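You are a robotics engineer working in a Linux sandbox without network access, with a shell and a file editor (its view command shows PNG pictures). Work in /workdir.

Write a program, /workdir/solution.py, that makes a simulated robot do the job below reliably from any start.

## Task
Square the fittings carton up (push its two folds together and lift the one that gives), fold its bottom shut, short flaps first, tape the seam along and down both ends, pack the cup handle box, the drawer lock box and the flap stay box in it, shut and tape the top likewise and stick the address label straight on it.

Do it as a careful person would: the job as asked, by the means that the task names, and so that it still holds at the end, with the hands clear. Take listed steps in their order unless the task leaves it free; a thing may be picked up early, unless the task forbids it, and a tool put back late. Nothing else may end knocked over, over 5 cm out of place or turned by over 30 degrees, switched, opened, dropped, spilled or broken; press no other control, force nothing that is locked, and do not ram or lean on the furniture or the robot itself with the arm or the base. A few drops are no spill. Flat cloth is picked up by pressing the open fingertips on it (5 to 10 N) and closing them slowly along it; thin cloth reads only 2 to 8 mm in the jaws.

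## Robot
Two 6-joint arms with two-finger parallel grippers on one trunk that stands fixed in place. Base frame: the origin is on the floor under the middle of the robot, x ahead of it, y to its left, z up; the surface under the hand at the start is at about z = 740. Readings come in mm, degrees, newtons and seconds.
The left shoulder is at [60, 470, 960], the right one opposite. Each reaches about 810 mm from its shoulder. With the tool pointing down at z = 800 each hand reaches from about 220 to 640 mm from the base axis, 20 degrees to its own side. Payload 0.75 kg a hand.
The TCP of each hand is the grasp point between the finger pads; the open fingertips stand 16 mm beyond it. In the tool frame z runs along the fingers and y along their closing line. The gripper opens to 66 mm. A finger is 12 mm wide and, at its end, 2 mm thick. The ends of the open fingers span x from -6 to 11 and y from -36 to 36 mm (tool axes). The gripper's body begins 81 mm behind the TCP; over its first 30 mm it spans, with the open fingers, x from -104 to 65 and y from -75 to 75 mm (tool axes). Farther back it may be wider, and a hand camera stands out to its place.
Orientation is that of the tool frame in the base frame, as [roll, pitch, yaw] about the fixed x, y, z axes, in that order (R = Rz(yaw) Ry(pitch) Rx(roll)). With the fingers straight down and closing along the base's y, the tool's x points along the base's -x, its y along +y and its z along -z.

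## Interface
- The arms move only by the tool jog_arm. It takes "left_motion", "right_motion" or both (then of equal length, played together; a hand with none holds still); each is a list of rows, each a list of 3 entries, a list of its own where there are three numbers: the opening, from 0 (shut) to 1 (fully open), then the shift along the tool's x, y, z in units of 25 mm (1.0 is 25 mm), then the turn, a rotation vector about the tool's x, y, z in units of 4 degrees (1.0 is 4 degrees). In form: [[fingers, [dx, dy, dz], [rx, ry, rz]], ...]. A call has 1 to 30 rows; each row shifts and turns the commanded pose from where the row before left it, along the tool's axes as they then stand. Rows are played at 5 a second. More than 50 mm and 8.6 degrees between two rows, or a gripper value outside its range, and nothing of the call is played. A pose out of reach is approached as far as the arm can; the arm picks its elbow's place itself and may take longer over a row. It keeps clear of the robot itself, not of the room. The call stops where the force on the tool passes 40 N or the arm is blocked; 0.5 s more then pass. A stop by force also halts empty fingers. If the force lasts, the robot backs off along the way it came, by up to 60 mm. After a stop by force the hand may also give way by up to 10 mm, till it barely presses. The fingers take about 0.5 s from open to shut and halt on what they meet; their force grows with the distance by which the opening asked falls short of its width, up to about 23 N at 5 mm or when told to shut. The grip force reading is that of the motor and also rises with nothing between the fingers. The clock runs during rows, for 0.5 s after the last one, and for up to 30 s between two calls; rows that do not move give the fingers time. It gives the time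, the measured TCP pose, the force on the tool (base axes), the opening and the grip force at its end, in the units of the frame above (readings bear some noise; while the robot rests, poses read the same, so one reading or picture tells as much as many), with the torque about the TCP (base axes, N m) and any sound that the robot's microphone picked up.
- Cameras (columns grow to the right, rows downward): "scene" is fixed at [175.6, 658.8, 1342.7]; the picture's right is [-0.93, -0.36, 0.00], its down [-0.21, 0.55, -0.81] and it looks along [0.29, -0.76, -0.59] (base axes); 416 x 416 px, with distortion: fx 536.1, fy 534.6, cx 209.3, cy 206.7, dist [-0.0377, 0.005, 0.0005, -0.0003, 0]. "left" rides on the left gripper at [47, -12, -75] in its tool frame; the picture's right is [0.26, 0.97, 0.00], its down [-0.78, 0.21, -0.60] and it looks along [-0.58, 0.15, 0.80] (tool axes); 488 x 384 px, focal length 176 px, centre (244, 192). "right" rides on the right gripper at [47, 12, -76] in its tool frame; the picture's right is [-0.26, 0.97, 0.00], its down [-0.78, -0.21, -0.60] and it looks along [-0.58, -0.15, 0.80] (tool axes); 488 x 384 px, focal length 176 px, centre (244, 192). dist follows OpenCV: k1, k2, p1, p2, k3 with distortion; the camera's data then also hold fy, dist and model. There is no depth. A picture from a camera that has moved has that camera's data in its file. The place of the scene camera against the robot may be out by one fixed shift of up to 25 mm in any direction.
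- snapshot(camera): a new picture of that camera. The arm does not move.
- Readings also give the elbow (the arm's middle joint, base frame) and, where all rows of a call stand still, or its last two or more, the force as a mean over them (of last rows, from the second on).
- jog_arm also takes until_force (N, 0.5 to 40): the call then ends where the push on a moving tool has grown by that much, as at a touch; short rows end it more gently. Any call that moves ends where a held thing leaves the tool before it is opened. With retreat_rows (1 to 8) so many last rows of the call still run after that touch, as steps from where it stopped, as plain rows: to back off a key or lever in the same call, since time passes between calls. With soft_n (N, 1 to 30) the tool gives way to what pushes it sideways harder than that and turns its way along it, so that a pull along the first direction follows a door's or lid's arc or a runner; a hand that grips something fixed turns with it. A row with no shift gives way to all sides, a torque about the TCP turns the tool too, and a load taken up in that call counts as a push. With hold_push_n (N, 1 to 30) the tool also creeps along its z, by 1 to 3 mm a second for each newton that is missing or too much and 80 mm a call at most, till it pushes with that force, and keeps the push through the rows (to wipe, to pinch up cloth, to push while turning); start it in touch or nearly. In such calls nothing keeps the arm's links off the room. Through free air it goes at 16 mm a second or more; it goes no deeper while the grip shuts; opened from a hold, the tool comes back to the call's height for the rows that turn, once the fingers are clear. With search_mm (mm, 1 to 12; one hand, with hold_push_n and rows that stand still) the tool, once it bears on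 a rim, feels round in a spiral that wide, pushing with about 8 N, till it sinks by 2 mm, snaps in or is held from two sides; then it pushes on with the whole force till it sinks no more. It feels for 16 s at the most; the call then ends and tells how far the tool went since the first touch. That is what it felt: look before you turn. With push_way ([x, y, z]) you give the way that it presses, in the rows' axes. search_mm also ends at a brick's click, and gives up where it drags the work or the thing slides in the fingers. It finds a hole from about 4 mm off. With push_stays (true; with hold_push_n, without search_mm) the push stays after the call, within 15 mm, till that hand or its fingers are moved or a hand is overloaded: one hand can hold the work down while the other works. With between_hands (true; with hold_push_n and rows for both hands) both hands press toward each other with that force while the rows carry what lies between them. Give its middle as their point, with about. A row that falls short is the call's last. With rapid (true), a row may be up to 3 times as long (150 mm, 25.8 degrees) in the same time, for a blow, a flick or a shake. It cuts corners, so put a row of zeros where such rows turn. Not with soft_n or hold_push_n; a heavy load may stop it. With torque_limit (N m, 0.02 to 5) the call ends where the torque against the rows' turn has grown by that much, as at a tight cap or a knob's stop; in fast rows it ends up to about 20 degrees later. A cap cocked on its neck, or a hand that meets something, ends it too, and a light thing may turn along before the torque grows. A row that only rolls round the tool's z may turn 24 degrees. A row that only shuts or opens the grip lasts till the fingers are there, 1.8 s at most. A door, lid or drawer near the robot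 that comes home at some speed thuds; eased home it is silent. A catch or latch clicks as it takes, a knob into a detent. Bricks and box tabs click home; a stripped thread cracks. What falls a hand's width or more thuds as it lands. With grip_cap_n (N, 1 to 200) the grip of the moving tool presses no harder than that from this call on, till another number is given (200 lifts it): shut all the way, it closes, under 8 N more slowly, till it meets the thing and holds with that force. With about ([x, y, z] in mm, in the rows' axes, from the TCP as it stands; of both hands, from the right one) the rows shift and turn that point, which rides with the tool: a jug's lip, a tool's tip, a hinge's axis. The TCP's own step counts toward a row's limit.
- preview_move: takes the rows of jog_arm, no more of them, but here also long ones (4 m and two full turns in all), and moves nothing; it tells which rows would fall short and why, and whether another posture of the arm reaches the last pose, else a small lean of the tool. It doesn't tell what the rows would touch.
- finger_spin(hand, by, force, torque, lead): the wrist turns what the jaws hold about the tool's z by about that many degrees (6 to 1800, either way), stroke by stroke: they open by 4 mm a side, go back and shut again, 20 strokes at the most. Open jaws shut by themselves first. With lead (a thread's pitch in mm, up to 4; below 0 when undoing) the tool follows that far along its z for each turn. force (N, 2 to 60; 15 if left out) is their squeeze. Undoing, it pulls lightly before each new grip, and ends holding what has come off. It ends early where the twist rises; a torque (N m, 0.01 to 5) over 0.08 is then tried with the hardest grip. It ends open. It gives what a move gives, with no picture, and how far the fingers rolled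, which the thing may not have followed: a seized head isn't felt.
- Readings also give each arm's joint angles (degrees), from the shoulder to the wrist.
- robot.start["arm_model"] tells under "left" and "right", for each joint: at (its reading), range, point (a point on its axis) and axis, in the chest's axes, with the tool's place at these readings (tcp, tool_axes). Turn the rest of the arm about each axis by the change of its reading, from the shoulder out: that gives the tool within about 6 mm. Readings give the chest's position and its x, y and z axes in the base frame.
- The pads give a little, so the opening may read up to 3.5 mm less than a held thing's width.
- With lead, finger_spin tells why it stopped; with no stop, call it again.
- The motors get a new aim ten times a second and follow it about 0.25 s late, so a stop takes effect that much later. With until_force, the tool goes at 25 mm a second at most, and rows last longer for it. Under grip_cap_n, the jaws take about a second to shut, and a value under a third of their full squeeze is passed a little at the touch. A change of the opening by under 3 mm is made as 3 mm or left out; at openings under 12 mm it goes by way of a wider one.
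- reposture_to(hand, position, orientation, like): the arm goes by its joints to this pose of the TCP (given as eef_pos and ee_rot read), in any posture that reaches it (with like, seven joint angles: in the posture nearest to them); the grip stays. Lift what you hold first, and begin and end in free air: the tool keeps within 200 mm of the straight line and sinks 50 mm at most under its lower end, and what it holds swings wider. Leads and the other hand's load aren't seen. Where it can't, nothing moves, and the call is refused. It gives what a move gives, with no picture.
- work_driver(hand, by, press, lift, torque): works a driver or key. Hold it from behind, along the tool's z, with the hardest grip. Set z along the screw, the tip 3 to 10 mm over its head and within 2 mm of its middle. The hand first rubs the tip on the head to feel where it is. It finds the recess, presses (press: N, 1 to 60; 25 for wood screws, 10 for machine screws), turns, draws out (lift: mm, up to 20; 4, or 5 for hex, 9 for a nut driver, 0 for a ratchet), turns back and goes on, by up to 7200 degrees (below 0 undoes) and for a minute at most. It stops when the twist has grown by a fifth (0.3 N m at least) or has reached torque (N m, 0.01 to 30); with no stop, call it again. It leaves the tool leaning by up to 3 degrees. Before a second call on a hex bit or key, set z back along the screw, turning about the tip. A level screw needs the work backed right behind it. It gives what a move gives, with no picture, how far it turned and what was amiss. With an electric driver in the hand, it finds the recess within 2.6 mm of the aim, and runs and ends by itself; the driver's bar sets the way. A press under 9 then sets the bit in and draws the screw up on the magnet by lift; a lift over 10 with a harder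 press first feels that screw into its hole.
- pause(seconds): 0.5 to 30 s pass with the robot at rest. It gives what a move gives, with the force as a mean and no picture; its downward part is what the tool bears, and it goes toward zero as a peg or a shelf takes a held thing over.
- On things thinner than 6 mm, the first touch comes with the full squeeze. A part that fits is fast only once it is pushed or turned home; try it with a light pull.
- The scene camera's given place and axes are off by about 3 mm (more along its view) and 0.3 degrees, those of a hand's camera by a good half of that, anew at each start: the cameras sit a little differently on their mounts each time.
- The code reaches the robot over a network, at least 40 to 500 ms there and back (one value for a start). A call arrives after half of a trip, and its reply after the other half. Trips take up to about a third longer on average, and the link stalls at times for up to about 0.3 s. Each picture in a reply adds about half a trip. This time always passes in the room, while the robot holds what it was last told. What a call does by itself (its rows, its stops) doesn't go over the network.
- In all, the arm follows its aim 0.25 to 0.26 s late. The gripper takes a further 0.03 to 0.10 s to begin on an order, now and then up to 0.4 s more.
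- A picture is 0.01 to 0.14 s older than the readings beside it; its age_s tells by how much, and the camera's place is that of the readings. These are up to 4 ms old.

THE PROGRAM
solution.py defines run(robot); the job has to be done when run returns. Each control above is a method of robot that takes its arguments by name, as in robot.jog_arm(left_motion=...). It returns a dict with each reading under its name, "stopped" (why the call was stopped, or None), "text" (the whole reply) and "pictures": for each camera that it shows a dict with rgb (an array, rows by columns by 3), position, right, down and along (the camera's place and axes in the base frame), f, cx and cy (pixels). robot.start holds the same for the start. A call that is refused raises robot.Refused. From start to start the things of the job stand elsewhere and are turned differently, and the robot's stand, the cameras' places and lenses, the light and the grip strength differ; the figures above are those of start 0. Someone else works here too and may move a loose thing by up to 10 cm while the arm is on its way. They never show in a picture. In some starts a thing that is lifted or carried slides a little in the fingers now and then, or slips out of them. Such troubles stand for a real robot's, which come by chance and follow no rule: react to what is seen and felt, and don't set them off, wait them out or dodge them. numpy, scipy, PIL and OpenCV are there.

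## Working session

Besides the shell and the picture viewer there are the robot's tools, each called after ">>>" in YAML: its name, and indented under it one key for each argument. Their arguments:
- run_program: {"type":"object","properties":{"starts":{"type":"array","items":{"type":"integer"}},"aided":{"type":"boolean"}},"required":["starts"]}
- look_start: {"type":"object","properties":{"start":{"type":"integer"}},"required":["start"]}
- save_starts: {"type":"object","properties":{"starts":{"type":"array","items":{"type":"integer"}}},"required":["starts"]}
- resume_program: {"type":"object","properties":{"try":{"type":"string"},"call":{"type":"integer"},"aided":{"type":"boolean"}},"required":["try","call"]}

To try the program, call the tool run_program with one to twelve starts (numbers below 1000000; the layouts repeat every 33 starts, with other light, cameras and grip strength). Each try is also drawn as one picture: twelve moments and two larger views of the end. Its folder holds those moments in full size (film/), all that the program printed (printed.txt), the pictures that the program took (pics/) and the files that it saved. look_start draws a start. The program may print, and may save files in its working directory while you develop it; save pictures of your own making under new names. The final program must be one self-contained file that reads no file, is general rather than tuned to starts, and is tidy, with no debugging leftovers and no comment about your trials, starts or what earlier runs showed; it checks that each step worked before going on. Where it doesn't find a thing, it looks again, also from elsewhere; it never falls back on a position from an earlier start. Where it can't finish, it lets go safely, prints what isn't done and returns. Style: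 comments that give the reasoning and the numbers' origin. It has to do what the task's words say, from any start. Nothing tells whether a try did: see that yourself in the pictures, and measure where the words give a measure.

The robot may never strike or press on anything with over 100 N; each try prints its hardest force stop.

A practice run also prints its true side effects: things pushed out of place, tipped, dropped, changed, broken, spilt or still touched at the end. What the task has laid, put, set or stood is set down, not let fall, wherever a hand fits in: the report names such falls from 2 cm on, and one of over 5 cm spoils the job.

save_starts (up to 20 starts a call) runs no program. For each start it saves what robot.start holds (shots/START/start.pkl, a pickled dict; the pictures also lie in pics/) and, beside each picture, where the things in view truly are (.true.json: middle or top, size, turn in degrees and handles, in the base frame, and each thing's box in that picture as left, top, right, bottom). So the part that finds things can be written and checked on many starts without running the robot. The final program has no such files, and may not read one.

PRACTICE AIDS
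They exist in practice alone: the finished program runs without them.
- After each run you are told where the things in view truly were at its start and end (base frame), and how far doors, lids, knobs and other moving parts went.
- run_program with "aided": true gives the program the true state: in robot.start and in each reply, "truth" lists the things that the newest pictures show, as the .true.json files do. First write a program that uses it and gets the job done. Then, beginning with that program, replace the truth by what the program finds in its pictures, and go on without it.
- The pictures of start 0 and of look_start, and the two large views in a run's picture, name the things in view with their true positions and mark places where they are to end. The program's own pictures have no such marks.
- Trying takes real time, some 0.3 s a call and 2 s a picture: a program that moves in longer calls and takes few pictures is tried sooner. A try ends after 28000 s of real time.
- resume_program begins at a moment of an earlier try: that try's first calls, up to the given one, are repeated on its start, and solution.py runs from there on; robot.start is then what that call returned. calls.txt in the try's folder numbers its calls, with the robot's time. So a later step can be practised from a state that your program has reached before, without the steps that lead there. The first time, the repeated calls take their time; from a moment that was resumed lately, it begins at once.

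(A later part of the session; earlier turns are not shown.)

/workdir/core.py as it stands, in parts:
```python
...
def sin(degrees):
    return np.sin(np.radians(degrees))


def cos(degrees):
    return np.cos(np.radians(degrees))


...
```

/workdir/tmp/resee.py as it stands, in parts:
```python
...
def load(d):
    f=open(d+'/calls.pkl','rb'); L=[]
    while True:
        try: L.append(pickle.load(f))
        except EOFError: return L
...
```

>>> run_program:
  starts: [267,268,270,271,272,273,275,276,277,278]
  aided: false

```text
start 267: the program ran to its end; ended at 1099 s after 649 calls; force stops 0; side effects: none; picture: runs/137_start267/film.png
truly, at the start (base frame, mm): cup handle box middle [366.0, 132.0, 761.0], turned -150.0 degrees; fittings carton inside top [372.0, -277.0, 818.0], turned 8.0 degrees; drawer lock box middle [298.0, 8.0, 760.0], turned -26.0 degrees; flap stay box middle [419.0, -15.0, 757.0], turned 17.0 degrees; address label middle [500.0, 106.0, 815.0], turned -82.0 degrees; label feeder middle [526.0, 109.0, 777.0], turned -82.0 degrees; fittings carton front top flap middle [354.0, -145.0, 742.0], turned to 0.0 degrees (shut 90.0, open 0.0); fittings carton left top flap middle [320.0, -153.0, 748.0], turned to 0.0 degrees (shut 90.0, open 0.0); fittings carton back top flap middle [503.0, -124.0, 751.0], turned to 0.0 degrees (shut 90.0, open 0.0); fittings carton front bottom flap middle [378.0, -321.0, 742.0], turned to 0.0 degrees (shut 90.0, open 0.0); fittings carton left bottom flap middle [343.0, -322.0, 748.0], turned to 0.0 degrees (shut 90.0, open 0.0); fittings carton back bottom flap middle [527.0, -300.0, 751.0], turned to 0.0 degrees (shut 90.0, open 0.0); fittings carton left wall middle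 [332.0, -237.0, 748.0], turned to 2.0 degrees (shut 90.0, open 0.0); fittings carton back wall middle [515.0, -212.0, 751.0], turned to 178.0 degrees (shut 90.0, open 0.0); red tape gun middle [429.0, -599.0, 769.0], turned -7.0 degrees; leaflet middle [753.0, -315.0, 873.0], turned -92.0 degrees
truly, at the end (base frame, mm): fittings carton middle [421.0, -69.0, 792.0], turned -40.0 degrees; address label middle [390.0, -101.0, 845.0], turned -130.0 degrees; red tape gun middle [428.0, -595.0, 769.0], turned -7.0 degrees; fittings carton back top flap middle [348.0, -159.0, 843.0], turned to 90.0 degrees (shut 90.0, open 0.0); fittings carton back wall middle [324.0, -188.0, 792.0], turned to 90.8 degrees (shut 90.0, open 0.0); label feeder middle [526.0, 109.0, 777.0], turned -82.0 degrees; fittings carton front top flap middle [397.0, -99.0, 843.0], turned to 90.0 degrees (shut 90.0, open 0.0); fittings carton left top flap middle [317.0, -81.0, 839.0], turned to 89.7 degrees (shut 90.0, open 0.0); fittings carton left wall middle [287.0, -57.0, 792.0], turned to 89.1 degrees (shut 90.0, open 0.0)
truly, parts that move: fittings carton front top flap turns from 90 (shut) to 0 (open) degrees: 0 at the start, 0 to 90.4 on the way, 90 at the end; fittings carton left top flap turns from 90 (shut) to 0 (open) degrees: 0 at the start, 0 to 170.2 on the way, 89.7 at the end; fittings carton back top flap turns from 90 (shut) to 0 (open) degrees: 0 at the start, -1 to 90.4 on the way, 90 at the end; fittings carton front bottom flap turns from 90 (shut) to 0 (open) degrees: 0 at the start, -3.1 to 90.4 on the way, 90 at the end; fittings carton left bottom flap turns from 90 (shut) to 0 (open) degrees: 0 at the start, 0 to 162.1 on the way, 89.7 at the end; fittings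 carton back bottom flap turns from 90 (shut) to 0 (open) degrees: 0 at the start, 0 to 90.4 on the way, 90 at the end; fittings carton left wall turns from 90 (shut) to 0 (open) degrees: 2 at the start, 2 to 135 on the way, 89.1 at the end; fittings carton back wall turns from 90 (shut) to 0 (open) degrees: 178 at the start, 45 to 178 on the way, 90.8 at the end
pack: the drawer lock box isn't in the jaws

start 268: the program ran to its end; ended at 1119 s after 585 calls; force stops 0; side effects: none; picture: runs/137_start268/film.png
truly, at the start (base frame, mm): fittings carton middle [434.0, -210.0, 742.0], turned -94.0 degrees; cup handle box middle [322.0, 28.0, 761.0], turned -75.0 degrees; fittings carton inside top [389.0, -207.0, 818.0], turned -94.0 degrees; drawer lock box middle [415.0, 233.0, 760.0], turned 179.0 degrees; flap stay box middle [530.0, 33.0, 757.0], turned -15.0 degrees; address label middle [555.0, 140.0, 815.0], turned -90.0 degrees; fittings carton front bottom flap middle [345.0, -204.0, 742.0], turned to 0.0 degrees (shut 90.0, open 0.0); fittings carton left bottom flap middle [351.0, -169.0, 748.0], turned to 0.0 degrees (shut 90.0, open 0.0); fittings carton left wall middle [436.0, -175.0, 748.0], turned to 2.0 degrees (shut 90.0, open 0.0); fittings carton back bottom flap middle [335.0, -353.0, 751.0], turned to 0.0 degrees (shut 90.0, open 0.0); fittings carton back wall middle [424.0, -359.0, 751.0], turned to 178.0 degrees (shut 90.0, open 0.0); fittings carton right bottom flap middle [337.0, -389.0, 744.0], turned to -0.0 degrees (shut 90.0, open 0.0); fittings carton right wall middle [421.0, -395.0, 744.0], turned to 2.0 degrees (shut 90.0, open 0.0); fittings carton front top flap middle [522.0, -216.0,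 742.0], turned to 0.0 degrees (shut 90.0, open 0.0); fittings carton left top flap middle [521.0, -180.0, 748.0], turned to 0.0 degrees (shut 90.0, open 0.0); fittings carton back top flap middle [512.0, -365.0, 751.0], turned to 0.0 degrees (shut 90.0, open 0.0)
truly, at the end (base frame, mm): fittings carton middle [421.0, -74.0, 792.0], turned -40.0 degrees; address label middle [389.0, -101.0, 845.0], turned -129.0 degrees; red tape gun middle [451.0, -564.0, 769.0], turned 10.0 degrees; fittings carton back top flap middle [349.0, -164.0, 843.0], turned to 90.1 degrees (shut 90.0, open 0.0); fittings carton back wall middle [324.0, -193.0, 792.0], turned to 90.9 degrees (shut 90.0, open 0.0); fittings carton right top flap middle [429.0, -181.0, 838.0], turned to 91.9 degrees (shut 90.0, open 0.0); fittings carton right wall middle [459.0, -205.0, 792.0], turned to 89.1 degrees (shut 90.0, open 0.0); fittings carton front top flap middle [397.0, -103.0, 843.0], turned to 90.4 degrees (shut 90.0, open 0.0); fittings carton left top flap middle [317.0, -86.0, 838.0], turned to 92.0 degrees (shut 90.0, open 0.0); label feeder middle [581.0, 140.0, 777.0], turned -90.0 degrees
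truly, parts that move: fittings carton front bottom flap turns from 90 (shut) to 0 (open) degrees: 0 at the start, -3 to 90.4 on the way, 90 at the end; fittings carton left bottom flap turns from 90 (shut) to 0 (open) degrees: 0 at the start, 0 to 162.6 on the way, 89.7 at the end; fittings carton left wall turns from 90 (shut) to 0 (open) degrees: 2 at the start, 2 to 135 on the way, 89.1 at the end; fittings carton back bottom flap turns from 90 (shut) to 0 (open) degrees: 0 at the start, 0 to 90.4 on the way, 90 at the end; fittings carton back wall turns from 90 (shut) to 0 (open) degrees: 178 at the start, 45 to 178 on the way, 90.9 at the end; fittings carton right bottom flap turns from 90 (shut) to 0 (open) degrees: -0 at the start, -0 to 162.2 on the way, 89.7 at the end; fittings carton right wall turns from 90 (shut) to 0 (open) degrees: 2 at the start, 2 to 135 on the way, 89.1 at the end; fittings carton front top flap turns from 90 (shut) to 0 (open) degrees: 0 at the start, -0.1 to 90.4 on the way, 90.4 at the end

start 270: the program ran to its end; ended at 973 s after 551 calls; force stops 0; side effects: none; picture: runs/137_start270/film.png
truly, at the start (base frame, mm): fittings carton middle [346.0, -69.0, 742.0], turned -73.0 degrees; cup handle box middle [345.0, 364.0, 761.0], turned -178.0 degrees; fittings carton inside top [303.0, -82.0, 818.0], turned -73.0 degrees; drawer lock box middle [455.0, 175.0, 760.0], turned 102.0 degrees; flap stay box middle [314.0, 217.0, 757.0], turned -29.0 degrees; address label middle [586.0, 270.0, 815.0], turned -91.0 degrees; fittings carton left wall middle [335.0, -35.0, 748.0], turned to 2.0 degrees (shut 90.0, open 0.0); fittings carton left top flap middle [417.0, -10.0, 748.0], turned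 to 0.0 degrees (shut 90.0, open 0.0); fittings carton left bottom flap middle [254.0, -60.0, 748.0], turned to 0.0 degrees (shut 90.0, open 0.0); fittings carton front top flap middle [431.0, -43.0, 742.0], turned to 0.0 degrees (shut 90.0, open 0.0); fittings carton front bottom flap middle [261.0, -94.0, 742.0], turned to 0.0 degrees (shut 90.0, open 0.0); fittings carton back wall middle [389.0, -212.0, 751.0], turned to 178.0 degrees (shut 90.0, open 0.0); fittings carton back top flap middle [474.0, -186.0, 751.0], turned to 0.0 degrees (shut 90.0, open 0.0); fittings carton back bottom flap middle [304.0, -238.0, 751.0], turned to 0.0 degrees (shut 90.0, open 0.0); fittings carton right wall middle [399.0, -246.0, 744.0], turned to 2.0 degrees (shut 90.0, open 0.0); fittings carton right bottom flap middle [318.0, -270.0, 744.0], turned to -0.0 degrees (shut 90.0, open 0.0)
truly, at the end (base frame, mm): fittings carton middle [424.0, -66.0, 792.0], turned -40.0 degrees; address label middle [392.0, -89.0, 845.0], turned -129.0 degrees; red tape gun middle [412.0, -508.0, 769.0], turned 18.0 degrees; fittings carton back top flap middle [353.0, -157.0, 843.0], turned to 89.9 degrees (shut 90.0, open 0.0); fittings carton back wall middle [328.0, -187.0, 792.0], turned to 91.6 degrees (shut 90.0, open 0.0); fittings carton right wall middle [462.0, -198.0, 792.0], turned to 88.4 degrees (shut 90.0, open 0.0); fittings carton front top flap middle [399.0, -96.0, 843.0], turned to 90.3 degrees (shut 90.0, open 0.0); fittings carton left top flap middle [320.0, -79.0, 839.0], turned to 90.1 degrees (shut 90.0, open 0.0); fittings carton left wall middle [290.0, -55.0, 792.0], turned to 88.4 degrees (shut 90.0, open 0.0)
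truly, parts that move: fittings carton left wall turns from 90 (shut) to 0 (open) degrees: 2 at the start, 2 to 135 on the way, 88.4 at the end; fittings carton left top flap turns from 90 (shut) to 0 (open) degrees: 0 at the start, 0 to 160.5 on the way, 90.1 at the end; fittings carton left bottom flap turns from 90 (shut) to 0 (open) degrees: 0 at the start, 0 to 162.7 on the way, 89.7 at the end; fittings carton front top flap turns from 90 (shut) to 0 (open) degrees: 0 at the start, 0 to 90.3 on the way, 90.3 at the end; fittings carton front bottom flap turns from 90 (shut) to 0 (open) degrees: 0 at the start, -4 to 90.4 on the way, 90 at the end; fittings carton back wall turns from 90 (shut) to 0 (open) degrees: 178 at the start, 45 to 178 on the way, 91.6 at the end; fittings carton back top flap turns from 90 (shut) to 0 (open) degrees: 0 at the start, -1.7 to 90.3 on the way, 89.9 at the end; fittings carton back bottom flap turns from 90 (shut) to 0 (open) degrees: 0 at the start, -1.5 to 90.4 on the way, 90 at the end

start 271: the program ran to its end; ended at 1287 s after 638 calls; force stops 0; side effects: none; picture: runs/137_start271/film.png
truly, at the start (base frame, mm): fittings carton middle [380.0, -205.0, 742.0], turned -90.0 degrees; cup handle box middle [323.0, 0.0, 761.0], turned -30.0 degrees; fittings carton inside top [335.0, -205.0, 818.0], turned -90.0 degrees; drawer lock box middle [388.0, 201.0, 760.0], turned 68.0 degrees; flap stay box middle [501.0, -35.0, 757.0], turned 116.0 degrees; address label middle [505.0, 90.0, 815.0], turned -90.0 degrees; fittings carton back wall middle [380.0, -355.0, 751.0], turned to 178.0 degrees (shut 90.0, open 0.0); fittings carton back top flap middle [469.0, -355.0, 751.0], turned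 to 0.0 degrees (shut 90.0, open 0.0); fittings carton back bottom flap middle [291.0, -355.0, 751.0], turned to 0.0 degrees (shut 90.0, open 0.0); label feeder middle [531.0, 90.0, 777.0], turned -90.0 degrees; fittings carton left wall middle [380.0, -170.0, 748.0], turned to 2.0 degrees (shut 90.0, open 0.0); fittings carton front top flap middle [469.0, -205.0, 742.0], turned to 0.0 degrees (shut 90.0, open 0.0); fittings carton front bottom flap middle [291.0, -205.0, 742.0], turned to 0.0 degrees (shut 90.0, open 0.0); fittings carton left top flap middle [465.0, -170.0, 748.0], turned to 0.0 degrees (shut 90.0, open 0.0); fittings carton left bottom flap middle [295.0, -170.0, 748.0], turned to 0.0 degrees (shut 90.0, open 0.0); leaflet middle [739.0, -280.0, 873.0], turned -90.0 degrees
truly, at the end (base frame, mm): fittings carton middle [424.0, -67.0, 792.0], turned -39.0 degrees; address label middle [392.0, -94.0, 846.0], turned -127.0 degrees; red tape gun middle [401.0, -616.0, 769.0], turned 11.0 degrees; fittings carton back top flap middle [352.0, -158.0, 843.0], turned to 90.0 degrees (shut 90.0, open 0.0); fittings carton back wall middle [328.0, -187.0, 792.0], turned to 90.5 degrees (shut 90.0, open 0.0); fittings carton right wall middle [463.0, -198.0, 792.0], turned to 89.5 degrees (shut 90.0, open 0.0); fittings carton front top flap middle [400.0, -97.0, 843.0], turned to 90.4 degrees (shut 90.0, open 0.0); label feeder middle [531.0, 90.0, 777.0], turned -90.0 degrees; fittings carton left top flap middle [319.0, -81.0, 838.0], turned to 91.1 degrees (shut 90.0, open 0.0); fittings carton left wall middle [289.0, -57.0, 792.0], turned to 89.5 degrees (shut 90.0, open 0.0)
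truly, parts that move: fittings carton back wall turns from 90 (shut) to 0 (open) degrees: 178 at the start, 45 to 178 on the way, 90.5 at the end; fittings carton back top flap turns from 90 (shut) to 0 (open) degrees: 0 at the start, -1.9 to 90.4 on the way, 90 at the end; fittings carton back bottom flap turns from 90 (shut) to 0 (open) degrees: 0 at the start, 0 to 90.3 on the way, 90 at the end; fittings carton left wall turns from 90 (shut) to 0 (open) degrees: 2 at the start, 2 to 135 on the way, 89.5 at the end; fittings carton front top flap turns from 90 (shut) to 0 (open) degrees: 0 at the start, -0.4 to 90.4 on the way, 90.4 at the end; fittings carton front bottom flap turns from 90 (shut) to 0 (open) degrees: 0 at the start, -3.7 to 90.3 on the way, 90 at the end; fittings carton left top flap turns from 90 (shut) to 0 (open) degrees: 0 at the start, 0 to 164.8 on the way, 91.1 at the end; fittings carton left bottom flap turns from 90 (shut) to 0 (open) degrees: 0 at the start, 0 to 163.8 on the way, 89.7 at the end

start 272: the program ran to its end; ended at 1201 s after 658 calls; force stops 0; side effects: none; picture: runs/137_start272/film.png
truly, at the start (base frame, mm): cup handle box middle [361.0, 233.0, 761.0], turned 177.0 degrees; fittings carton inside top [420.0, -116.0, 818.0], turned -81.0 degrees; drawer lock box middle [307.0, 97.0, 760.0], turned 126.0 degrees; flap stay box middle [446.0, 141.0, 757.0], turned -24.0 degrees; address label middle [549.0, 184.0, 815.0], turned -91.0 degrees; fittings carton left bottom flap middle [375.0, -88.0, 748.0], turned to 0.0 degrees (shut 90.0, open 0.0); fittings carton front bottom flap middle [377.0, -123.0, 742.0], turned to 0.0 degrees (shut 90.0, open 0.0); fittings carton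 left wall middle [459.0, -75.0, 748.0], turned to 2.0 degrees (shut 90.0, open 0.0); fittings carton back bottom flap middle [400.0, -271.0, 751.0], turned to 0.0 degrees (shut 90.0, open 0.0); fittings carton left top flap middle [543.0, -62.0, 748.0], turned to 0.0 degrees (shut 90.0, open 0.0); fittings carton back wall middle [488.0, -258.0, 751.0], turned to 178.0 degrees (shut 90.0, open 0.0); fittings carton right bottom flap middle [409.0, -305.0, 744.0], turned to -0.0 degrees (shut 90.0, open 0.0); fittings carton front top flap middle [552.0, -96.0, 742.0], turned to 0.0 degrees (shut 90.0, open 0.0); fittings carton right wall middle [493.0, -292.0, 744.0], turned to 2.0 degrees (shut 90.0, open 0.0); fittings carton back top flap middle [575.0, -244.0, 751.0], turned to 0.0 degrees (shut 90.0, open 0.0); label feeder middle [575.0, 183.0, 777.0], turned -91.0 degrees
truly, at the end (base frame, mm): fittings carton middle [424.0, -68.0, 792.0], turned -41.0 degrees; address label middle [387.0, -92.0, 845.0], turned -130.0 degrees; fittings carton back top flap middle [352.0, -159.0, 843.0], turned to 90.0 degrees (shut 90.0, open 0.0); fittings carton back wall middle [327.0, -187.0, 792.0], turned to 91.6 degrees (shut 90.0, open 0.0); red tape gun middle [529.0, -552.0, 769.0], turned -13.0 degrees; fittings carton right wall middle [460.0, -201.0, 792.0], turned to 88.4 degrees (shut 90.0, open 0.0); label feeder middle [575.0, 183.0, 777.0], turned -91.0 degrees; fittings carton front top flap middle [399.0, -97.0, 843.0], turned to 90.3 degrees (shut 90.0, open 0.0); fittings carton left top flap middle [321.0, -79.0, 839.0], turned to 90.0 degrees (shut 90.0, open 0.0); fittings carton left wall middle [291.0, -55.0, 792.0], turned to 88.4 degrees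 (shut 90.0, open 0.0)
truly, parts that move: fittings carton left bottom flap turns from 90 (shut) to 0 (open) degrees: 0 at the start, 0 to 163.6 on the way, 89.7 at the end; fittings carton front bottom flap turns from 90 (shut) to 0 (open) degrees: 0 at the start, -3.4 to 90.4 on the way, 90 at the end; fittings carton left wall turns from 90 (shut) to 0 (open) degrees: 2 at the start, 2 to 135 on the way, 88.4 at the end; fittings carton back bottom flap turns from 90 (shut) to 0 (open) degrees: 0 at the start, -1.5 to 90.4 on the way, 90 at the end; fittings carton left top flap turns from 90 (shut) to 0 (open) degrees: 0 at the start, 0 to 162 on the way, 90 at the end; fittings carton back wall turns from 90 (shut) to 0 (open) degrees: 178 at the start, 45 to 178 on the way, 91.6 at the end; fittings carton right bottom flap turns from 90 (shut) to 0 (open) degrees: -0 at the start, -0 to 163.9 on the way, 89.7 at the end; fittings carton front top flap turns from 90 (shut) to 0 (open) degrees: 0 at the start, 0 to 90.3 on the way, 90.3 at the end

start 273: the program ran to its end; ended at 1428 s after 668 calls; force stops 0; side effects: none; picture: runs/137_start273/film.png
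truly, at the start (base frame, mm): cup handle box middle [390.0, 71.0, 761.0], turned 95.0 degrees; fittings carton inside top [465.0, -261.0, 818.0], turned -104.0 degrees; drawer lock box middle [340.0, -53.0, 760.0], turned -121.0 degrees; flap stay box middle [460.0, -72.0, 757.0], turned -169.0 degrees; address label middle [569.0, 120.0, 815.0], turned -75.0 degrees; fittings carton left bottom flap middle [434.0, -218.0, 748.0], turned to 0.0 degrees (shut 90.0, open 0.0); fittings carton front bottom flap middle [422.0, -251.0, 742.0], turned to 0.0 degrees (shut 90.0, open 0.0); fittings carton back bottom flap middle [386.0, -396.0, 751.0], turned to 0.0 degrees (shut 90.0, open 0.0); fittings carton left wall middle [516.0, -238.0, 748.0], turned to 2.0 degrees (shut 90.0, open 0.0); fittings carton right bottom flap middle [382.0, -431.0, 744.0], turned to -0.0 degrees (shut 90.0, open 0.0); label feeder middle [594.0, 127.0, 777.0], turned -75.0 degrees; fittings carton back wall middle [473.0, -417.0, 751.0], turned to 178.0 degrees (shut 90.0, open 0.0); fittings carton left top flap middle [599.0, -258.0, 748.0], turned to 0.0 degrees (shut 90.0, open 0.0); fittings carton front top flap middle [594.0, -293.0, 742.0], turned to 0.0 degrees (shut 90.0, open 0.0); fittings carton back top flap middle [559.0, -439.0, 751.0], turned to 0.0 degrees (shut 90.0, open 0.0); fittings carton right top flap middle [547.0, -472.0, 744.0], turned to -0.0 degrees (shut 90.0, open 0.0)
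truly, at the end (base frame, mm): fittings carton middle [421.0, -72.0, 792.0], turned -40.0 degrees; address label middle [388.0, -101.0, 845.0], turned -130.0 degrees; red tape gun middle [410.0, -606.0, 769.0], turned 14.0 degrees; fittings carton back top flap middle [348.0, -162.0, 843.0], turned to 90.1 degrees (shut 90.0, open 0.0); fittings carton back wall middle [324.0, -191.0, 792.0], turned to 91.2 degrees (shut 90.0, open 0.0); fittings carton right top flap middle [428.0, -180.0, 836.0], turned to 94.3 degrees (shut 90.0, open 0.0); fittings carton right wall middle [458.0, -204.0, 792.0], turned to 88.8 degrees (shut 90.0, open 0.0); fittings carton front top flap middle [396.0, -101.0, 843.0], turned to 90.4 degrees (shut 90.0, open 0.0); fittings carton left top flap middle [316.0, -84.0, 836.0], turned to 94.2 degrees (shut 90.0, open 0.0); label feeder middle [594.0, 127.0, 777.0], turned -75.0 degrees; fittings carton left wall middle [287.0, -60.0, 792.0], turned to 88.8 degrees (shut 90.0, open 0.0)
truly, parts that move: fittings carton left bottom flap turns from 90 (shut) to 0 (open) degrees: 0 at the start, 0 to 163.1 on the way, 89.7 at the end; fittings carton front bottom flap turns from 90 (shut) to 0 (open) degrees: 0 at the start, -2.8 to 90.5 on the way, 90 at the end; fittings carton back bottom flap turns from 90 (shut) to 0 (open) degrees: 0 at the start, 0 to 90.4 on the way, 90 at the end; fittings carton left wall turns from 90 (shut) to 0 (open) degrees: 2 at the start, 2 to 135 on the way, 88.8 at the end; fittings carton right bottom flap turns from 90 (shut) to 0 (open) degrees: -0 at the start, -0 to 161.7 on the way, 89.7 at the end; fittings carton back wall turns from 90 (shut) to 0 (open) degrees: 178 at the start, 45 to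 178 on the way, 91.2 at the end; fittings carton left top flap turns from 90 (shut) to 0 (open) degrees: 0 at the start, 0 to 165.7 on the way, 94.2 at the end; fittings carton front top flap turns from 90 (shut) to 0 (open) degrees: 0 at the start, -0.2 to 90.5 on the way, 90.4 at the end
pack: the flap stay box isn't in the jaws

start 275: the program ran to its end; ended at 1056 s after 600 calls; force stops 0; side effects: none; picture: runs/137_start275/film.png
truly, at the start (base frame, mm): fittings carton middle [279.0, -34.0, 742.0], turned -72.0 degrees; cup handle box middle [418.0, 204.0, 761.0], turned 33.0 degrees; fittings carton inside top [237.0, -48.0, 818.0], turned -72.0 degrees; drawer lock box middle [281.0, 166.0, 760.0], turned -178.0 degrees; flap stay box middle [491.0, 69.0, 757.0], turned -40.0 degrees; address label middle [543.0, 199.0, 815.0], turned -86.0 degrees; fittings carton left wall middle [268.0, -1.0, 748.0], turned to 2.0 degrees (shut 90.0, open 0.0); fittings carton left bottom flap middle [188.0, -27.0, 748.0], turned to 0.0 degrees (shut 90.0, open 0.0); fittings carton left top flap middle [349.0, 26.0, 748.0], turned to 0.0 degrees (shut 90.0, open 0.0); fittings carton front bottom flap middle [195.0, -62.0, 742.0], turned to 0.0 degrees (shut 90.0, open 0.0); fittings carton front top flap middle [364.0, -6.0, 742.0], turned to 0.0 degrees (shut 90.0, open 0.0); fittings carton back wall middle [326.0, -177.0, 751.0], turned to 178.0 degrees (shut 90.0, open 0.0); fittings carton back bottom flap middle [242.0, -204.0, 751.0], turned to 0.0 degrees (shut 90.0, open 0.0); fittings carton back top flap middle [411.0, -149.0, 751.0], turned to 0.0 degrees (shut 90.0, open 0.0); label feeder middle [569.0, 201.0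, 777.0], turned -86.0 degrees
truly, at the end (base frame, mm): fittings carton middle [423.0, -65.0, 792.0], turned -39.0 degrees; address label middle [392.0, -95.0, 845.0], turned -128.0 degrees; red tape gun middle [433.0, -500.0, 769.0], turned 31.0 degrees; fittings carton back top flap middle [352.0, -156.0, 843.0], turned to 89.9 degrees (shut 90.0, open 0.0); fittings carton back wall middle [327.0, -185.0, 792.0], turned to 90.8 degrees (shut 90.0, open 0.0); fittings carton right top flap middle [432.0, -172.0, 839.0], turned to 90.0 degrees (shut 90.0, open 0.0); fittings carton right wall middle [462.0, -196.0, 792.0], turned to 89.2 degrees (shut 90.0, open 0.0); label feeder middle [569.0, 201.0, 777.0], turned -86.0 degrees; fittings carton front top flap middle [399.0, -95.0, 843.0], turned to 90.3 degrees (shut 90.0, open 0.0); fittings carton left top flap middle [318.0, -78.0, 839.0], turned to 90.0 degrees (shut 90.0, open 0.0); fittings carton left wall middle [289.0, -54.0, 792.0], turned to 89.2 degrees (shut 90.0, open 0.0)
truly, parts that move: fittings carton left wall turns from 90 (shut) to 0 (open) degrees: 2 at the start, 2 to 135 on the way, 89.2 at the end; fittings carton left bottom flap turns from 90 (shut) to 0 (open) degrees: 0 at the start, 0 to 163 on the way, 89.7 at the end; fittings carton left top flap turns from 90 (shut) to 0 (open) degrees: 0 at the start, 0 to 164.4 on the way, 90 at the end; fittings carton front bottom flap turns from 90 (shut) to 0 (open) degrees: 0 at the start, -2.6 to 90.5 on the way, 90 at the end; fittings carton front top flap turns from 90 (shut) to 0 (open) degrees: 0 at the start, 0 to 90.3 on the way, 90.3 at the end; fittings carton back wall turns from 90 (shut) to 0 (open) degrees: 178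 at the start, 45 to 178 on the way, 90.8 at the end; fittings carton back bottom flap turns from 90 (shut) to 0 (open) degrees: 0 at the start, -1.5 to 90.5 on the way, 90 at the end; fittings carton back top flap turns from 90 (shut) to 0 (open) degrees: 0 at the start, -1.9 to 90.3 on the way, 89.9 at the end
park: the thing has left the fingers

start 276: the program ran to its end; ended at 1183 s after 614 calls; force stops 0; side effects: none; picture: runs/137_start276/film.png
truly, at the start (base frame, mm): cup handle box middle [552.0, 265.0, 761.0], turned -11.0 degrees; fittings carton inside top [405.0, -156.0, 818.0], turned -116.0 degrees; drawer lock box middle [323.0, 107.0, 760.0], turned 178.0 degrees; flap stay box middle [452.0, 38.0, 757.0], turned 87.0 degrees; address label middle [638.0, 91.0, 815.0], turned -114.0 degrees; fittings carton left bottom flap middle [384.0, -107.0, 748.0], turned to 0.0 degrees (shut 90.0, open 0.0); fittings carton front bottom flap middle [365.0, -137.0, 742.0], turned to 0.0 degrees (shut 90.0, open 0.0); fittings carton back bottom flap middle [299.0, -271.0, 751.0], turned to 0.0 degrees (shut 90.0, open 0.0); fittings carton left wall middle [461.0, -144.0, 748.0], turned to 2.0 degrees (shut 90.0, open 0.0); fittings carton right bottom flap middle [287.0, -304.0, 744.0], turned to -0.0 degrees (shut 90.0, open 0.0); fittings carton back wall middle [379.0, -310.0, 751.0], turned to 178.0 degrees (shut 90.0, open 0.0); fittings carton right wall middle [364.0, -342.0, 744.0], turned to 2.0 degrees (shut 90.0, open 0.0); fittings carton left top flap middle [537.0, -182.0, 748.0], turned to 0.0 degrees (shut 90.0, open 0.0); fittings carton front top flap middle [525.0, -215.0, 742.0], turned to 0.0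 degrees (shut 90.0, open 0.0); fittings carton back top flap middle [459.0, -349.0, 751.0], turned to 0.0 degrees (shut 90.0, open 0.0); fittings carton right top flap middle [440.0, -379.0, 744.0], turned to -0.0 degrees (shut 90.0, open 0.0)
truly, at the end (base frame, mm): fittings carton middle [426.0, -66.0, 792.0], turned -40.0 degrees; address label middle [397.0, -91.0, 845.0], turned -129.0 degrees; fittings carton back top flap middle [353.0, -156.0, 843.0], turned to 90.1 degrees (shut 90.0, open 0.0); fittings carton back wall middle [329.0, -185.0, 792.0], turned to 90.6 degrees (shut 90.0, open 0.0); red tape gun middle [502.0, -582.0, 769.0], turned 22.0 degrees; fittings carton right wall middle [464.0, -197.0, 792.0], turned to 89.4 degrees (shut 90.0, open 0.0); fittings carton front top flap middle [402.0, -95.0, 843.0], turned to 90.5 degrees (shut 90.0, open 0.0); fittings carton left top flap middle [321.0, -78.0, 837.0], turned to 92.6 degrees (shut 90.0, open 0.0); fittings carton left wall middle [292.0, -54.0, 792.0], turned to 89.4 degrees (shut 90.0, open 0.0)
truly, parts that move: fittings carton left bottom flap turns from 90 (shut) to 0 (open) degrees: 0 at the start, 0 to 163 on the way, 89.7 at the end; fittings carton front bottom flap turns from 90 (shut) to 0 (open) degrees: 0 at the start, -2.5 to 90.5 on the way, 90 at the end; fittings carton back bottom flap turns from 90 (shut) to 0 (open) degrees: 0 at the start, -1.5 to 90.4 on the way, 90 at the end; fittings carton left wall turns from 90 (shut) to 0 (open) degrees: 2 at the start, 2 to 135 on the way, 89.4 at the end; fittings carton right bottom flap turns from 90 (shut) to 0 (open) degrees: -0 at the start, -0 to 162.9 on the way, 89.7 at the end; fittings carton back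 wall turns from 90 (shut) to 0 (open) degrees: 178 at the start, 45 to 178 on the way, 90.6 at the end; fittings carton right wall turns from 90 (shut) to 0 (open) degrees: 2 at the start, 2 to 135 on the way, 89.4 at the end; fittings carton left top flap turns from 90 (shut) to 0 (open) degrees: 0 at the start, 0 to 164.3 on the way, 92.6 at the end
tape: the thing has left the fingers

start 277: the program ran to its end; ended at 1174 s after 623 calls; force stops 0; side effects: none; picture: runs/137_start277/film.png
truly, at the start (base frame, mm): fittings carton middle [480.0, -105.0, 742.0], turned -90.0 degrees; cup handle box middle [368.0, 249.0, 761.0], turned -23.0 degrees; fittings carton inside top [435.0, -105.0, 818.0], turned -90.0 degrees; drawer lock box middle [342.0, 81.0, 760.0], turned -48.0 degrees; flap stay box middle [510.0, 95.0, 757.0], turned 3.0 degrees; address label middle [605.0, 190.0, 815.0], turned -90.0 degrees; fittings carton left bottom flap middle [395.0, -70.0, 748.0], turned to 0.0 degrees (shut 90.0, open 0.0); label feeder middle [631.0, 190.0, 777.0], turned -90.0 degrees; fittings carton left wall middle [480.0, -70.0, 748.0], turned to 2.0 degrees (shut 90.0, open 0.0); fittings carton front bottom flap middle [391.0, -105.0, 742.0], turned to 0.0 degrees (shut 90.0, open 0.0); fittings carton left top flap middle [565.0, -70.0, 748.0], turned to 0.0 degrees (shut 90.0, open 0.0); fittings carton back bottom flap middle [391.0, -255.0, 751.0], turned to 0.0 degrees (shut 90.0, open 0.0); fittings carton front top flap middle [569.0, -105.0, 742.0], turned to 0.0 degrees (shut 90.0, open 0.0); fittings carton back wall middle [480.0, -255.0, 751.0], turned to 178.0 degrees (shut 90.0, open 0.0)
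truly, at the end (base frame, mm): fittings carton middle [425.0, -60.0, 792.0], turned -41.0 degrees; address label middle [391.0, -89.0, 845.0], turned -131.0 degrees; red tape gun middle [505.0, -518.0, 769.0], turned 9.0 degrees; fittings carton back top flap middle [350.0, -149.0, 843.0], turned to 90.0 degrees (shut 90.0, open 0.0); fittings carton back wall middle [325.0, -178.0, 792.0], turned to 91.2 degrees (shut 90.0, open 0.0); fittings carton right top flap middle [430.0, -168.0, 838.0], turned to 91.7 degrees (shut 90.0, open 0.0); fittings carton right wall middle [459.0, -193.0, 792.0], turned to 88.8 degrees (shut 90.0, open 0.0); fittings carton front top flap middle [399.0, -89.0, 843.0], turned to 90.3 degrees (shut 90.0, open 0.0); fittings carton left top flap middle [320.0, -70.0, 839.0], turned to 90.6 degrees (shut 90.0, open 0.0); label feeder middle [631.0, 190.0, 777.0], turned -90.0 degrees; fittings carton left wall middle [291.0, -45.0, 792.0], turned to 88.8 degrees (shut 90.0, open 0.0)
truly, parts that move: fittings carton left bottom flap turns from 90 (shut) to 0 (open) degrees: 0 at the start, 0 to 163.1 on the way, 89.7 at the end; fittings carton left wall turns from 90 (shut) to 0 (open) degrees: 2 at the start, 2 to 135 on the way, 88.8 at the end; fittings carton front bottom flap turns from 90 (shut) to 0 (open) degrees: 0 at the start, -1.5 to 90.4 on the way, 90 at the end; fittings carton left top flap turns from 90 (shut) to 0 (open) degrees: 0 at the start, 0 to 160.1 on the way, 90.6 at the end; fittings carton back bottom flap turns from 90 (shut) to 0 (open) degrees: 0 at the start, -1.5 to 90.4 on the way, 90 at the end; fittings carton front top flap turns from 90 (shut) to 0 (open) degrees: 0 at the start, -0.4 to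 90.4 on the way, 90.3 at the end; fittings carton back wall turns from 90 (shut) to 0 (open) degrees: 178 at the start, 45 to 178 on the way, 91.2 at the end; fittings carton back top flap turns from 90 (shut) to 0 (open) degrees: 0 at the start, -2.8 to 90.4 on the way, 90 at the end
tape: the tape gun has slid too far in the jaws
tape: the thing has left the fingers

start 278: the program ran to its end; ended at 1052 s after 611 calls; force stops 0; side effects: none; picture: runs/137_start278/film.png
truly, at the start (base frame, mm): cup handle box middle [414.0, 154.0, 761.0], turned 162.0 degrees; fittings carton inside top [498.0, -189.0, 818.0], turned -94.0 degrees; drawer lock box middle [328.0, -3.0, 760.0], turned 177.0 degrees; flap stay box middle [482.0, -8.0, 757.0], turned 162.0 degrees; address label middle [622.0, 61.0, 815.0], turned -98.0 degrees; fittings carton front bottom flap middle [454.0, -186.0, 742.0], turned to 0.0 degrees (shut 90.0, open 0.0); fittings carton left bottom flap middle [460.0, -151.0, 748.0], turned to 0.0 degrees (shut 90.0, open 0.0); fittings carton back bottom flap middle [444.0, -335.0, 751.0], turned to 0.0 degrees (shut 90.0, open 0.0); fittings carton right bottom flap middle [446.0, -371.0, 744.0], turned to -0.0 degrees (shut 90.0, open 0.0); fittings carton left wall middle [545.0, -157.0, 748.0], turned to 2.0 degrees (shut 90.0, open 0.0); fittings carton back wall middle [533.0, -341.0, 751.0], turned to 178.0 degrees (shut 90.0, open 0.0); fittings carton right wall middle [530.0, -377.0, 744.0], turned to 2.0 degrees (shut 90.0, open 0.0); label feeder middle [647.0, 57.0, 777.0], turned -98.0 degrees; fittings carton left top flap middle [630.0, -162.0, 748.0], turned to 0.0 degrees (shut 90.0, open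 0.0); fittings carton front top flap middle [631.0, -198.0, 742.0], turned to 0.0 degrees (shut 90.0, open 0.0); fittings carton back top flap middle [621.0, -347.0, 751.0], turned to 0.0 degrees (shut 90.0, open 0.0)
truly, at the end (base frame, mm): fittings carton middle [424.0, -72.0, 792.0], turned -40.0 degrees; address label middle [392.0, -100.0, 845.0], turned -129.0 degrees; red tape gun middle [457.0, -591.0, 769.0], turned 11.0 degrees; fittings carton back top flap middle [349.0, -159.0, 843.0], turned to 90.0 degrees (shut 90.0, open 0.0); fittings carton back wall middle [324.0, -188.0, 792.0], turned to 89.5 degrees (shut 90.0, open 0.0); fittings carton right wall middle [460.0, -202.0, 792.0], turned to 90.5 degrees (shut 90.0, open 0.0); fittings carton front top flap middle [400.0, -101.0, 843.0], turned to 90.3 degrees (shut 90.0, open 0.0); fittings carton left top flap middle [317.0, -83.0, 839.0], turned to 90.6 degrees (shut 90.0, open 0.0); fittings carton left wall middle [288.0, -58.0, 792.0], turned to 90.5 degrees (shut 90.0, open 0.0)
truly, parts that move: fittings carton front bottom flap turns from 90 (shut) to 0 (open) degrees: 0 at the start, -2.6 to 90.3 on the way, 90 at the end; fittings carton left bottom flap turns from 90 (shut) to 0 (open) degrees: 0 at the start, 0 to 160.6 on the way, 89.7 at the end; fittings carton back bottom flap turns from 90 (shut) to 0 (open) degrees: 0 at the start, 0 to 90.3 on the way, 90 at the end; fittings carton right bottom flap turns from 90 (shut) to 0 (open) degrees: -0 at the start, -0 to 159.4 on the way, 89.7 at the end; fittings carton left wall turns from 90 (shut) to 0 (open) degrees: 2 at the start, 2 to 135 on the way, 90.5 at the end; fittings carton back wall turns from 90 (shut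) to 0 (open) degrees: 178 at the start, 45 to 178 on the way, 89.5 at the end; fittings carton right wall turns from 90 (shut) to 0 (open) degrees: 2 at the start, 2 to 135 on the way, 90.5 at the end; fittings carton left top flap turns from 90 (shut) to 0 (open) degrees: 0 at the start, 0 to 160.4 on the way, 90.6 at the end
park: the cup handle box isn't in the jaws
```

```bash
cd /workdir && cmp solution.py tmp/cand_D.py && echo "solution = D"; for d in runs/137_*; do echo "== $d"; cat $d/printed.txt; done; python3 tmp/ends.py 137 && cp tmp/a.png tmp/ends137.png; python3 tmp/mid.py 137 && cp tmp/a.png tmp/mid137.png; cat tmp/ends.py; cat tmp/mid.py
```

```text
solution = D
== runs/137_start267
pack: the drawer lock box isn't in the jaws
== runs/137_start268
== runs/137_start270
== runs/137_start271
== runs/137_start272
== runs/137_start273
pack: the flap stay box isn't in the jaws
== runs/137_start275
park: the thing has left the fingers
== runs/137_start276
tape: the thing has left the fingers
== runs/137_start277
tape: the tape gun has slid too far in the jaws
tape: the thing has left the fingers
== runs/137_start278
park: the cup handle box isn't in the jaws
"""the last pair of hand pictures of the carton in each try of a run -> tmp/a.png"""
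import sys,glob,cv2,numpy as np,os,json
ims=[]
for d in sorted(glob.glob(f'runs/{sys.argv[1]}_start*')):
    n=lambda f:int(os.path.basename(f).split('_')[0])
    L=max(glob.glob(d+'/pics/*_left.png'),key=n); R=min(glob.glob(d+'/pics/*_right.png'),key=lambda f:abs(n(f)-n(L)))
    pair=[]
    for f in (L,R):
        a=cv2.imread(f); hsv=cv2.cvtColor(cv2.GaussianBlur(a,(0,0),2),cv2.COLOR_BGR2HSV)
        j=json.load(open(f[:-3]+'json')); p=np.array([375,-110,815])-j['position']; z=p@j['along']
        cx=int(np.clip(j['cx']+j['f']*(p@j['right'])/z,120,368)); cy=int(np.clip(j['cy']+j['f']*(p@j['down'])/z,100,284))
        pair.append(cv2.resize(a[cy-100:cy+100,cx-120:cx+120],None,fx=1.35,fy=1.35,interpolation=cv2.INTER_CUBIC))
    b=np.hstack(pair); cv2.putText(b,d.split('_')[-1],(4,18),0,0.6,(0,255,255),2); ims.append(b)
while len(ims)%2: ims.append(0*ims[0])
cv2.imwrite('tmp/a.png',np.vstack([np.hstack(ims[i:i+2]) for i in range(0,len(ims),2)]))
"""per try: the pair of pictures of the taped bottom, and the last look into the carton -> tmp/a.png"""
import sys,glob,cv2,numpy as np,os,json
n=lambda f:int(os.path.basename(f).split('_')[0])
def crop(f,P,w=120,h=100,k=1.1):
    a=cv2.imread(f); j=json.load(open(f[:-3]+'json')); p=np.array(P)-j['position']; z=p@j['along']
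    cx=int(np.clip(j['cx']+j['f']*(p@j['right'])/z,w,488-w)); cy=int(np.clip(j['cy']+j['f']*(p@j['down'])/z,h,384-h))
    return cv2.resize(a[cy-h:cy+h,cx-w:cx+w],(216,180),interpolation=cv2.INTER_AREA)
rows=[]
for d in sorted(glob.glob(f'runs/{sys.argv[1]}_start*')):
    fs=sorted(glob.glob(d+'/pics/*_left.png')+glob.glob(d+'/pics/*_right.png'),key=n)
    J={f:json.load(open(f[:-3]+'json')) for f in fs}
    pairs=[(a,b) for a,b in zip(fs,fs[1:]) if 'left' in a and 'right' in b and n(b)==n(a)+1]
    # looks at the upturned carton at the taping place with its long flaps folded
    def score(a,b):
        pa,pb=np.array(J[a]['position']),np.array(J[b]['position'])
        return pa[0]<330 and -20<pa[1]<130 and pb[0]>430 and -330<pb[1]<-170 and 1020<pa[2]<1130 and 1020<pb[2]<1130
    def tape(f):
        h=cv2.cvtColor(cv2.GaussianBlur(crop(f,(355,-132,900)),(0,0),1.5),cv2.COLOR_BGR2HSV)[30:150,50:166]; s=h[...,1].astype(float)
        card=(h[...,0]>5)&(h[...,0]<28)&(s>60)
        return np.percentile(s[card],92)-np.median(s[card]) if card.sum()>500 else 0
    # looks into the open carton: the left camera alone, nearly straight above it
    inside=[f for f in fs if 'left' in f and abs(J[f]['position'][1]+10)<110 and 230<J[f]['position'][0]<450 and J[f]['position'][2]<1060 and n(f)>n(fs[-1])*0.55
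            and not any(f==a for a,b in pairs)]
    first_in=min((n(f) for f in inside),default=10**6)
    cand=[p for p in pairs if score(*p) and n(p[0])<first_in]
    a,b=cand[-1]
    last=[f for f in inside if J[f]['position'][1]<10 and J[f]['position'][2]>1000][-1]
    row=np.hstack([crop(a,(355,-132,890)),crop(b,(355,-132,890)),crop(last,(J[last]['position'][0]+55,J[last]['position'][1]+10,800),96,80)])
    cv2.putText(row,d.split('_')[-1],(4,18),0,0.6,(0,255,255),2); rows.append(row)
while len(rows)%2: rows.append(0*rows[0])
cv2.imwrite('tmp/a.png',np.vstack([np.hstack(rows[i:i+2]) for i in range(0,len(rows),2)]))
```

View /workdir/tmp/ends137.png

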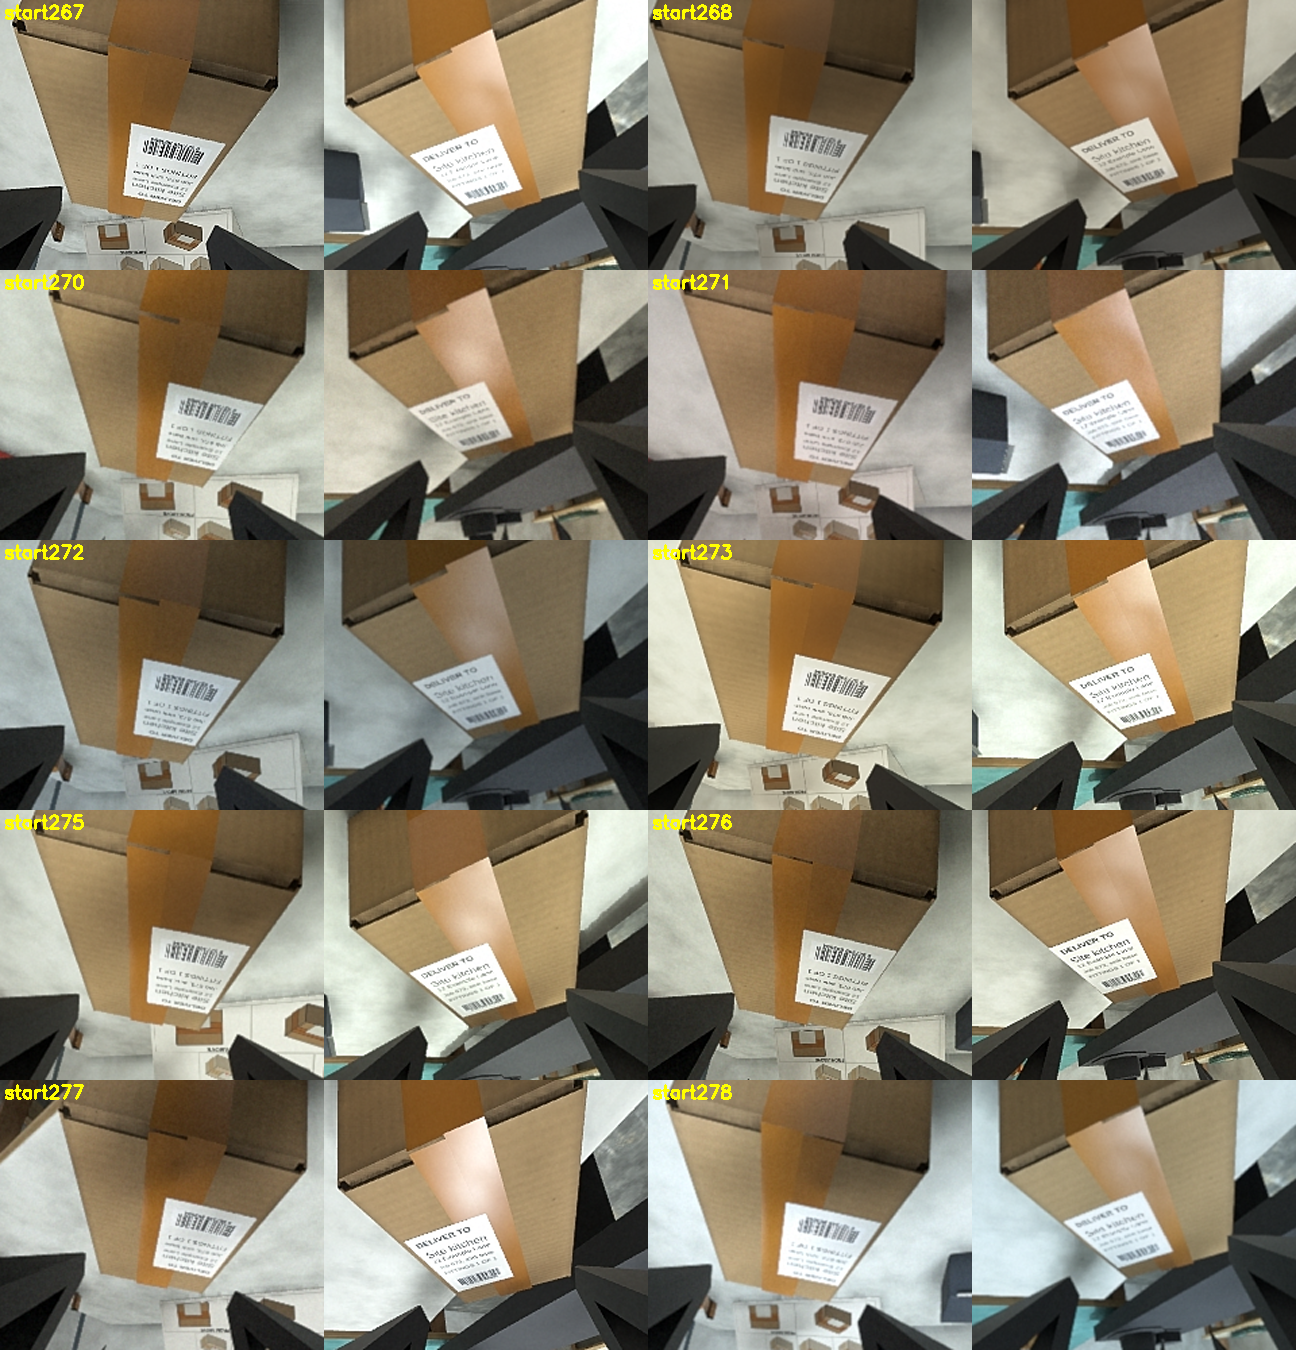

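View /workdir/tmp/mid137.png

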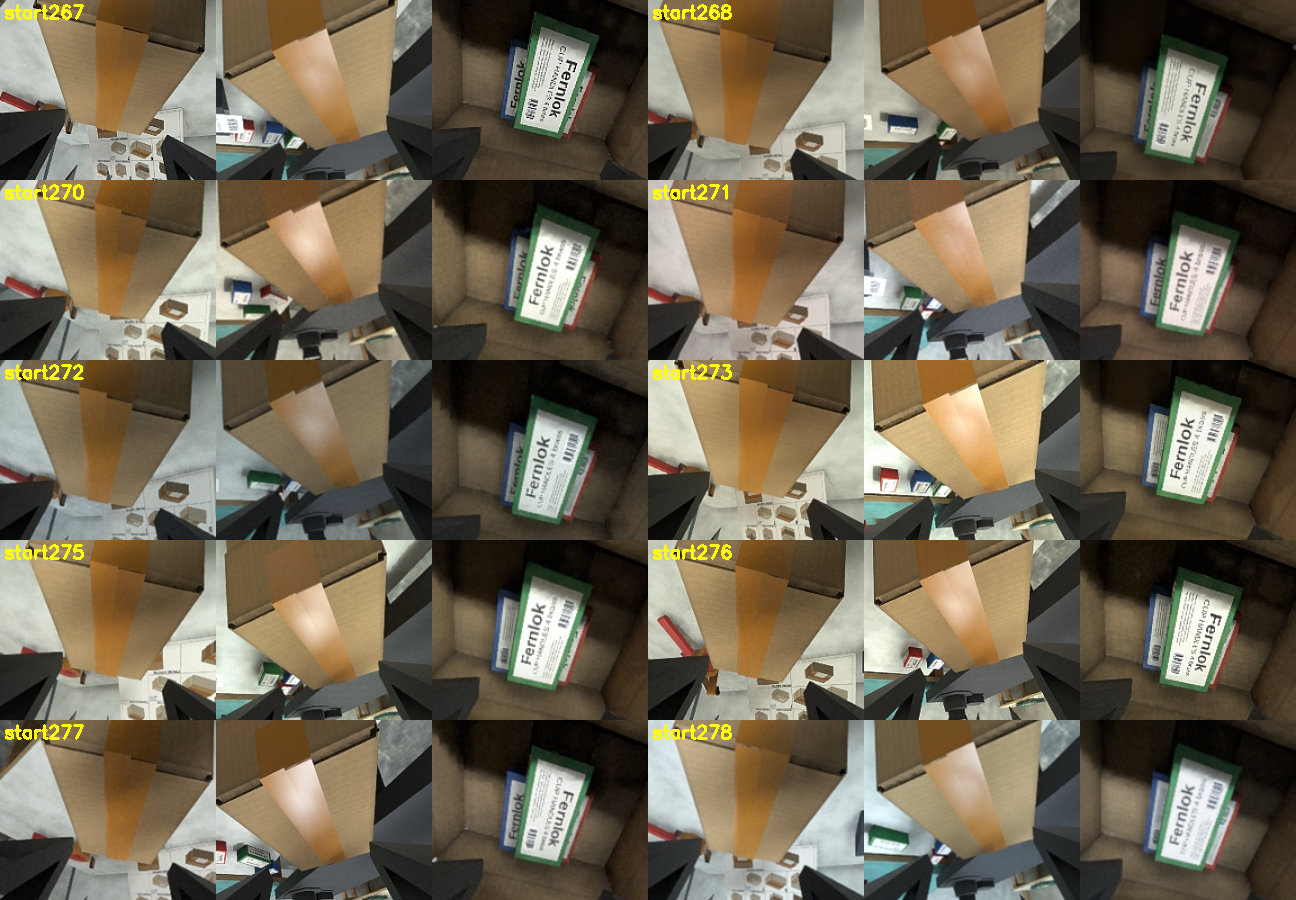

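```bash
cd /workdir && python3 - <<'E'
import json,glob,numpy as np
f=glob.glob('shots/*/pics/*scene*.true.json')[0]
t=json.load(open(f))
it=t if isinstance(t,list) else t.get('things',t)
for x in (it if isinstance(it,list) else [dict(name=k,**v) for k,v in it.items()]):
    if 'label' in x['name']: print(x)
# front wall middle, its turn, label middle, label turn (from the run's report)
R={267:((421,-69),-40,(390,-101),-130),268:((421,-74),-40,(389,-101),-129),270:((424,-66),-40,(392,-89),-129),271:((424,-67),-39,(392,-94),-127),
272:((424,-68),-41,(387,-92),-130),273:((421,-72),-40,(388,-101),-130),275:((423,-65),-39,(392,-95),-128),276:((426,-66),-40,(397,-91),-129),
277:((425,-60),-41,(391,-89),-131),278:((424,-72),-40,(392,-100),-129)}
for s,(c,a,l,b) in R.items():
    r=np.radians(a); u=np.array([np.cos(r),np.sin(r)]); n=np.array([np.sin(r),-np.cos(r)]); d=np.array(l)-c
    print(s,'skew',b-(a-90),'in from the front wall',round(d@n),'along',round(d@u))
E
for s in 267 268 270 271 272 273 275 276 277 278; do echo "== $s"; grep -n -i "thud\|crack\|left the\|leaves\|stopped\|refus" runs/137_start$s/calls.txt | cut -c1-220 | head -8; done; head -5 runs/137_start275/calls.txt | cut -c1-250
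```

```text
{'name': 'address label', 'centre': [500.0, 106.0, 815.0], 'size': [76.0, 114.0, 0.0], 'yaw': -82.0, 'tilt': 0, 'foot_top_z': [814.0, 816.0], 'box': [177, 163, 212, 185]}
{'name': 'label feeder', 'centre': [526.0, 109.0, 777.0], 'size': [120.0, 118.0, 75.0], 'yaw': -82.0, 'tilt': 0, 'foot_top_z': [740.0, 815.0], 'box': [182, 160, 231, 205]}
267 skew 0 in from the front wall 44 along -3
268 skew 1 in from the front wall 41 along -7
270 skew 1 in from the front wall 38 along -10
271 skew 2 in from the front wall 41 along -8
272 skew 1 in from the front wall 42 along -12
273 skew 0 in from the front wall 43 along -7
275 skew 1 in from the front wall 43 along -5
276 skew 1 in from the front wall 38 along -6
277 skew 0 in from the front wall 44 along -7
278 skew 1 in from the front wall 42 along -7
== 267
== 268
== 270
== 271
== 272
== 273
== 275
== 276
== 277
== 278
1 0.1 s snapshot
2 0.2 s snapshot
3 2.7 s jog_arm
4 2.8 s snapshot
5 3.0 s snapshot
```

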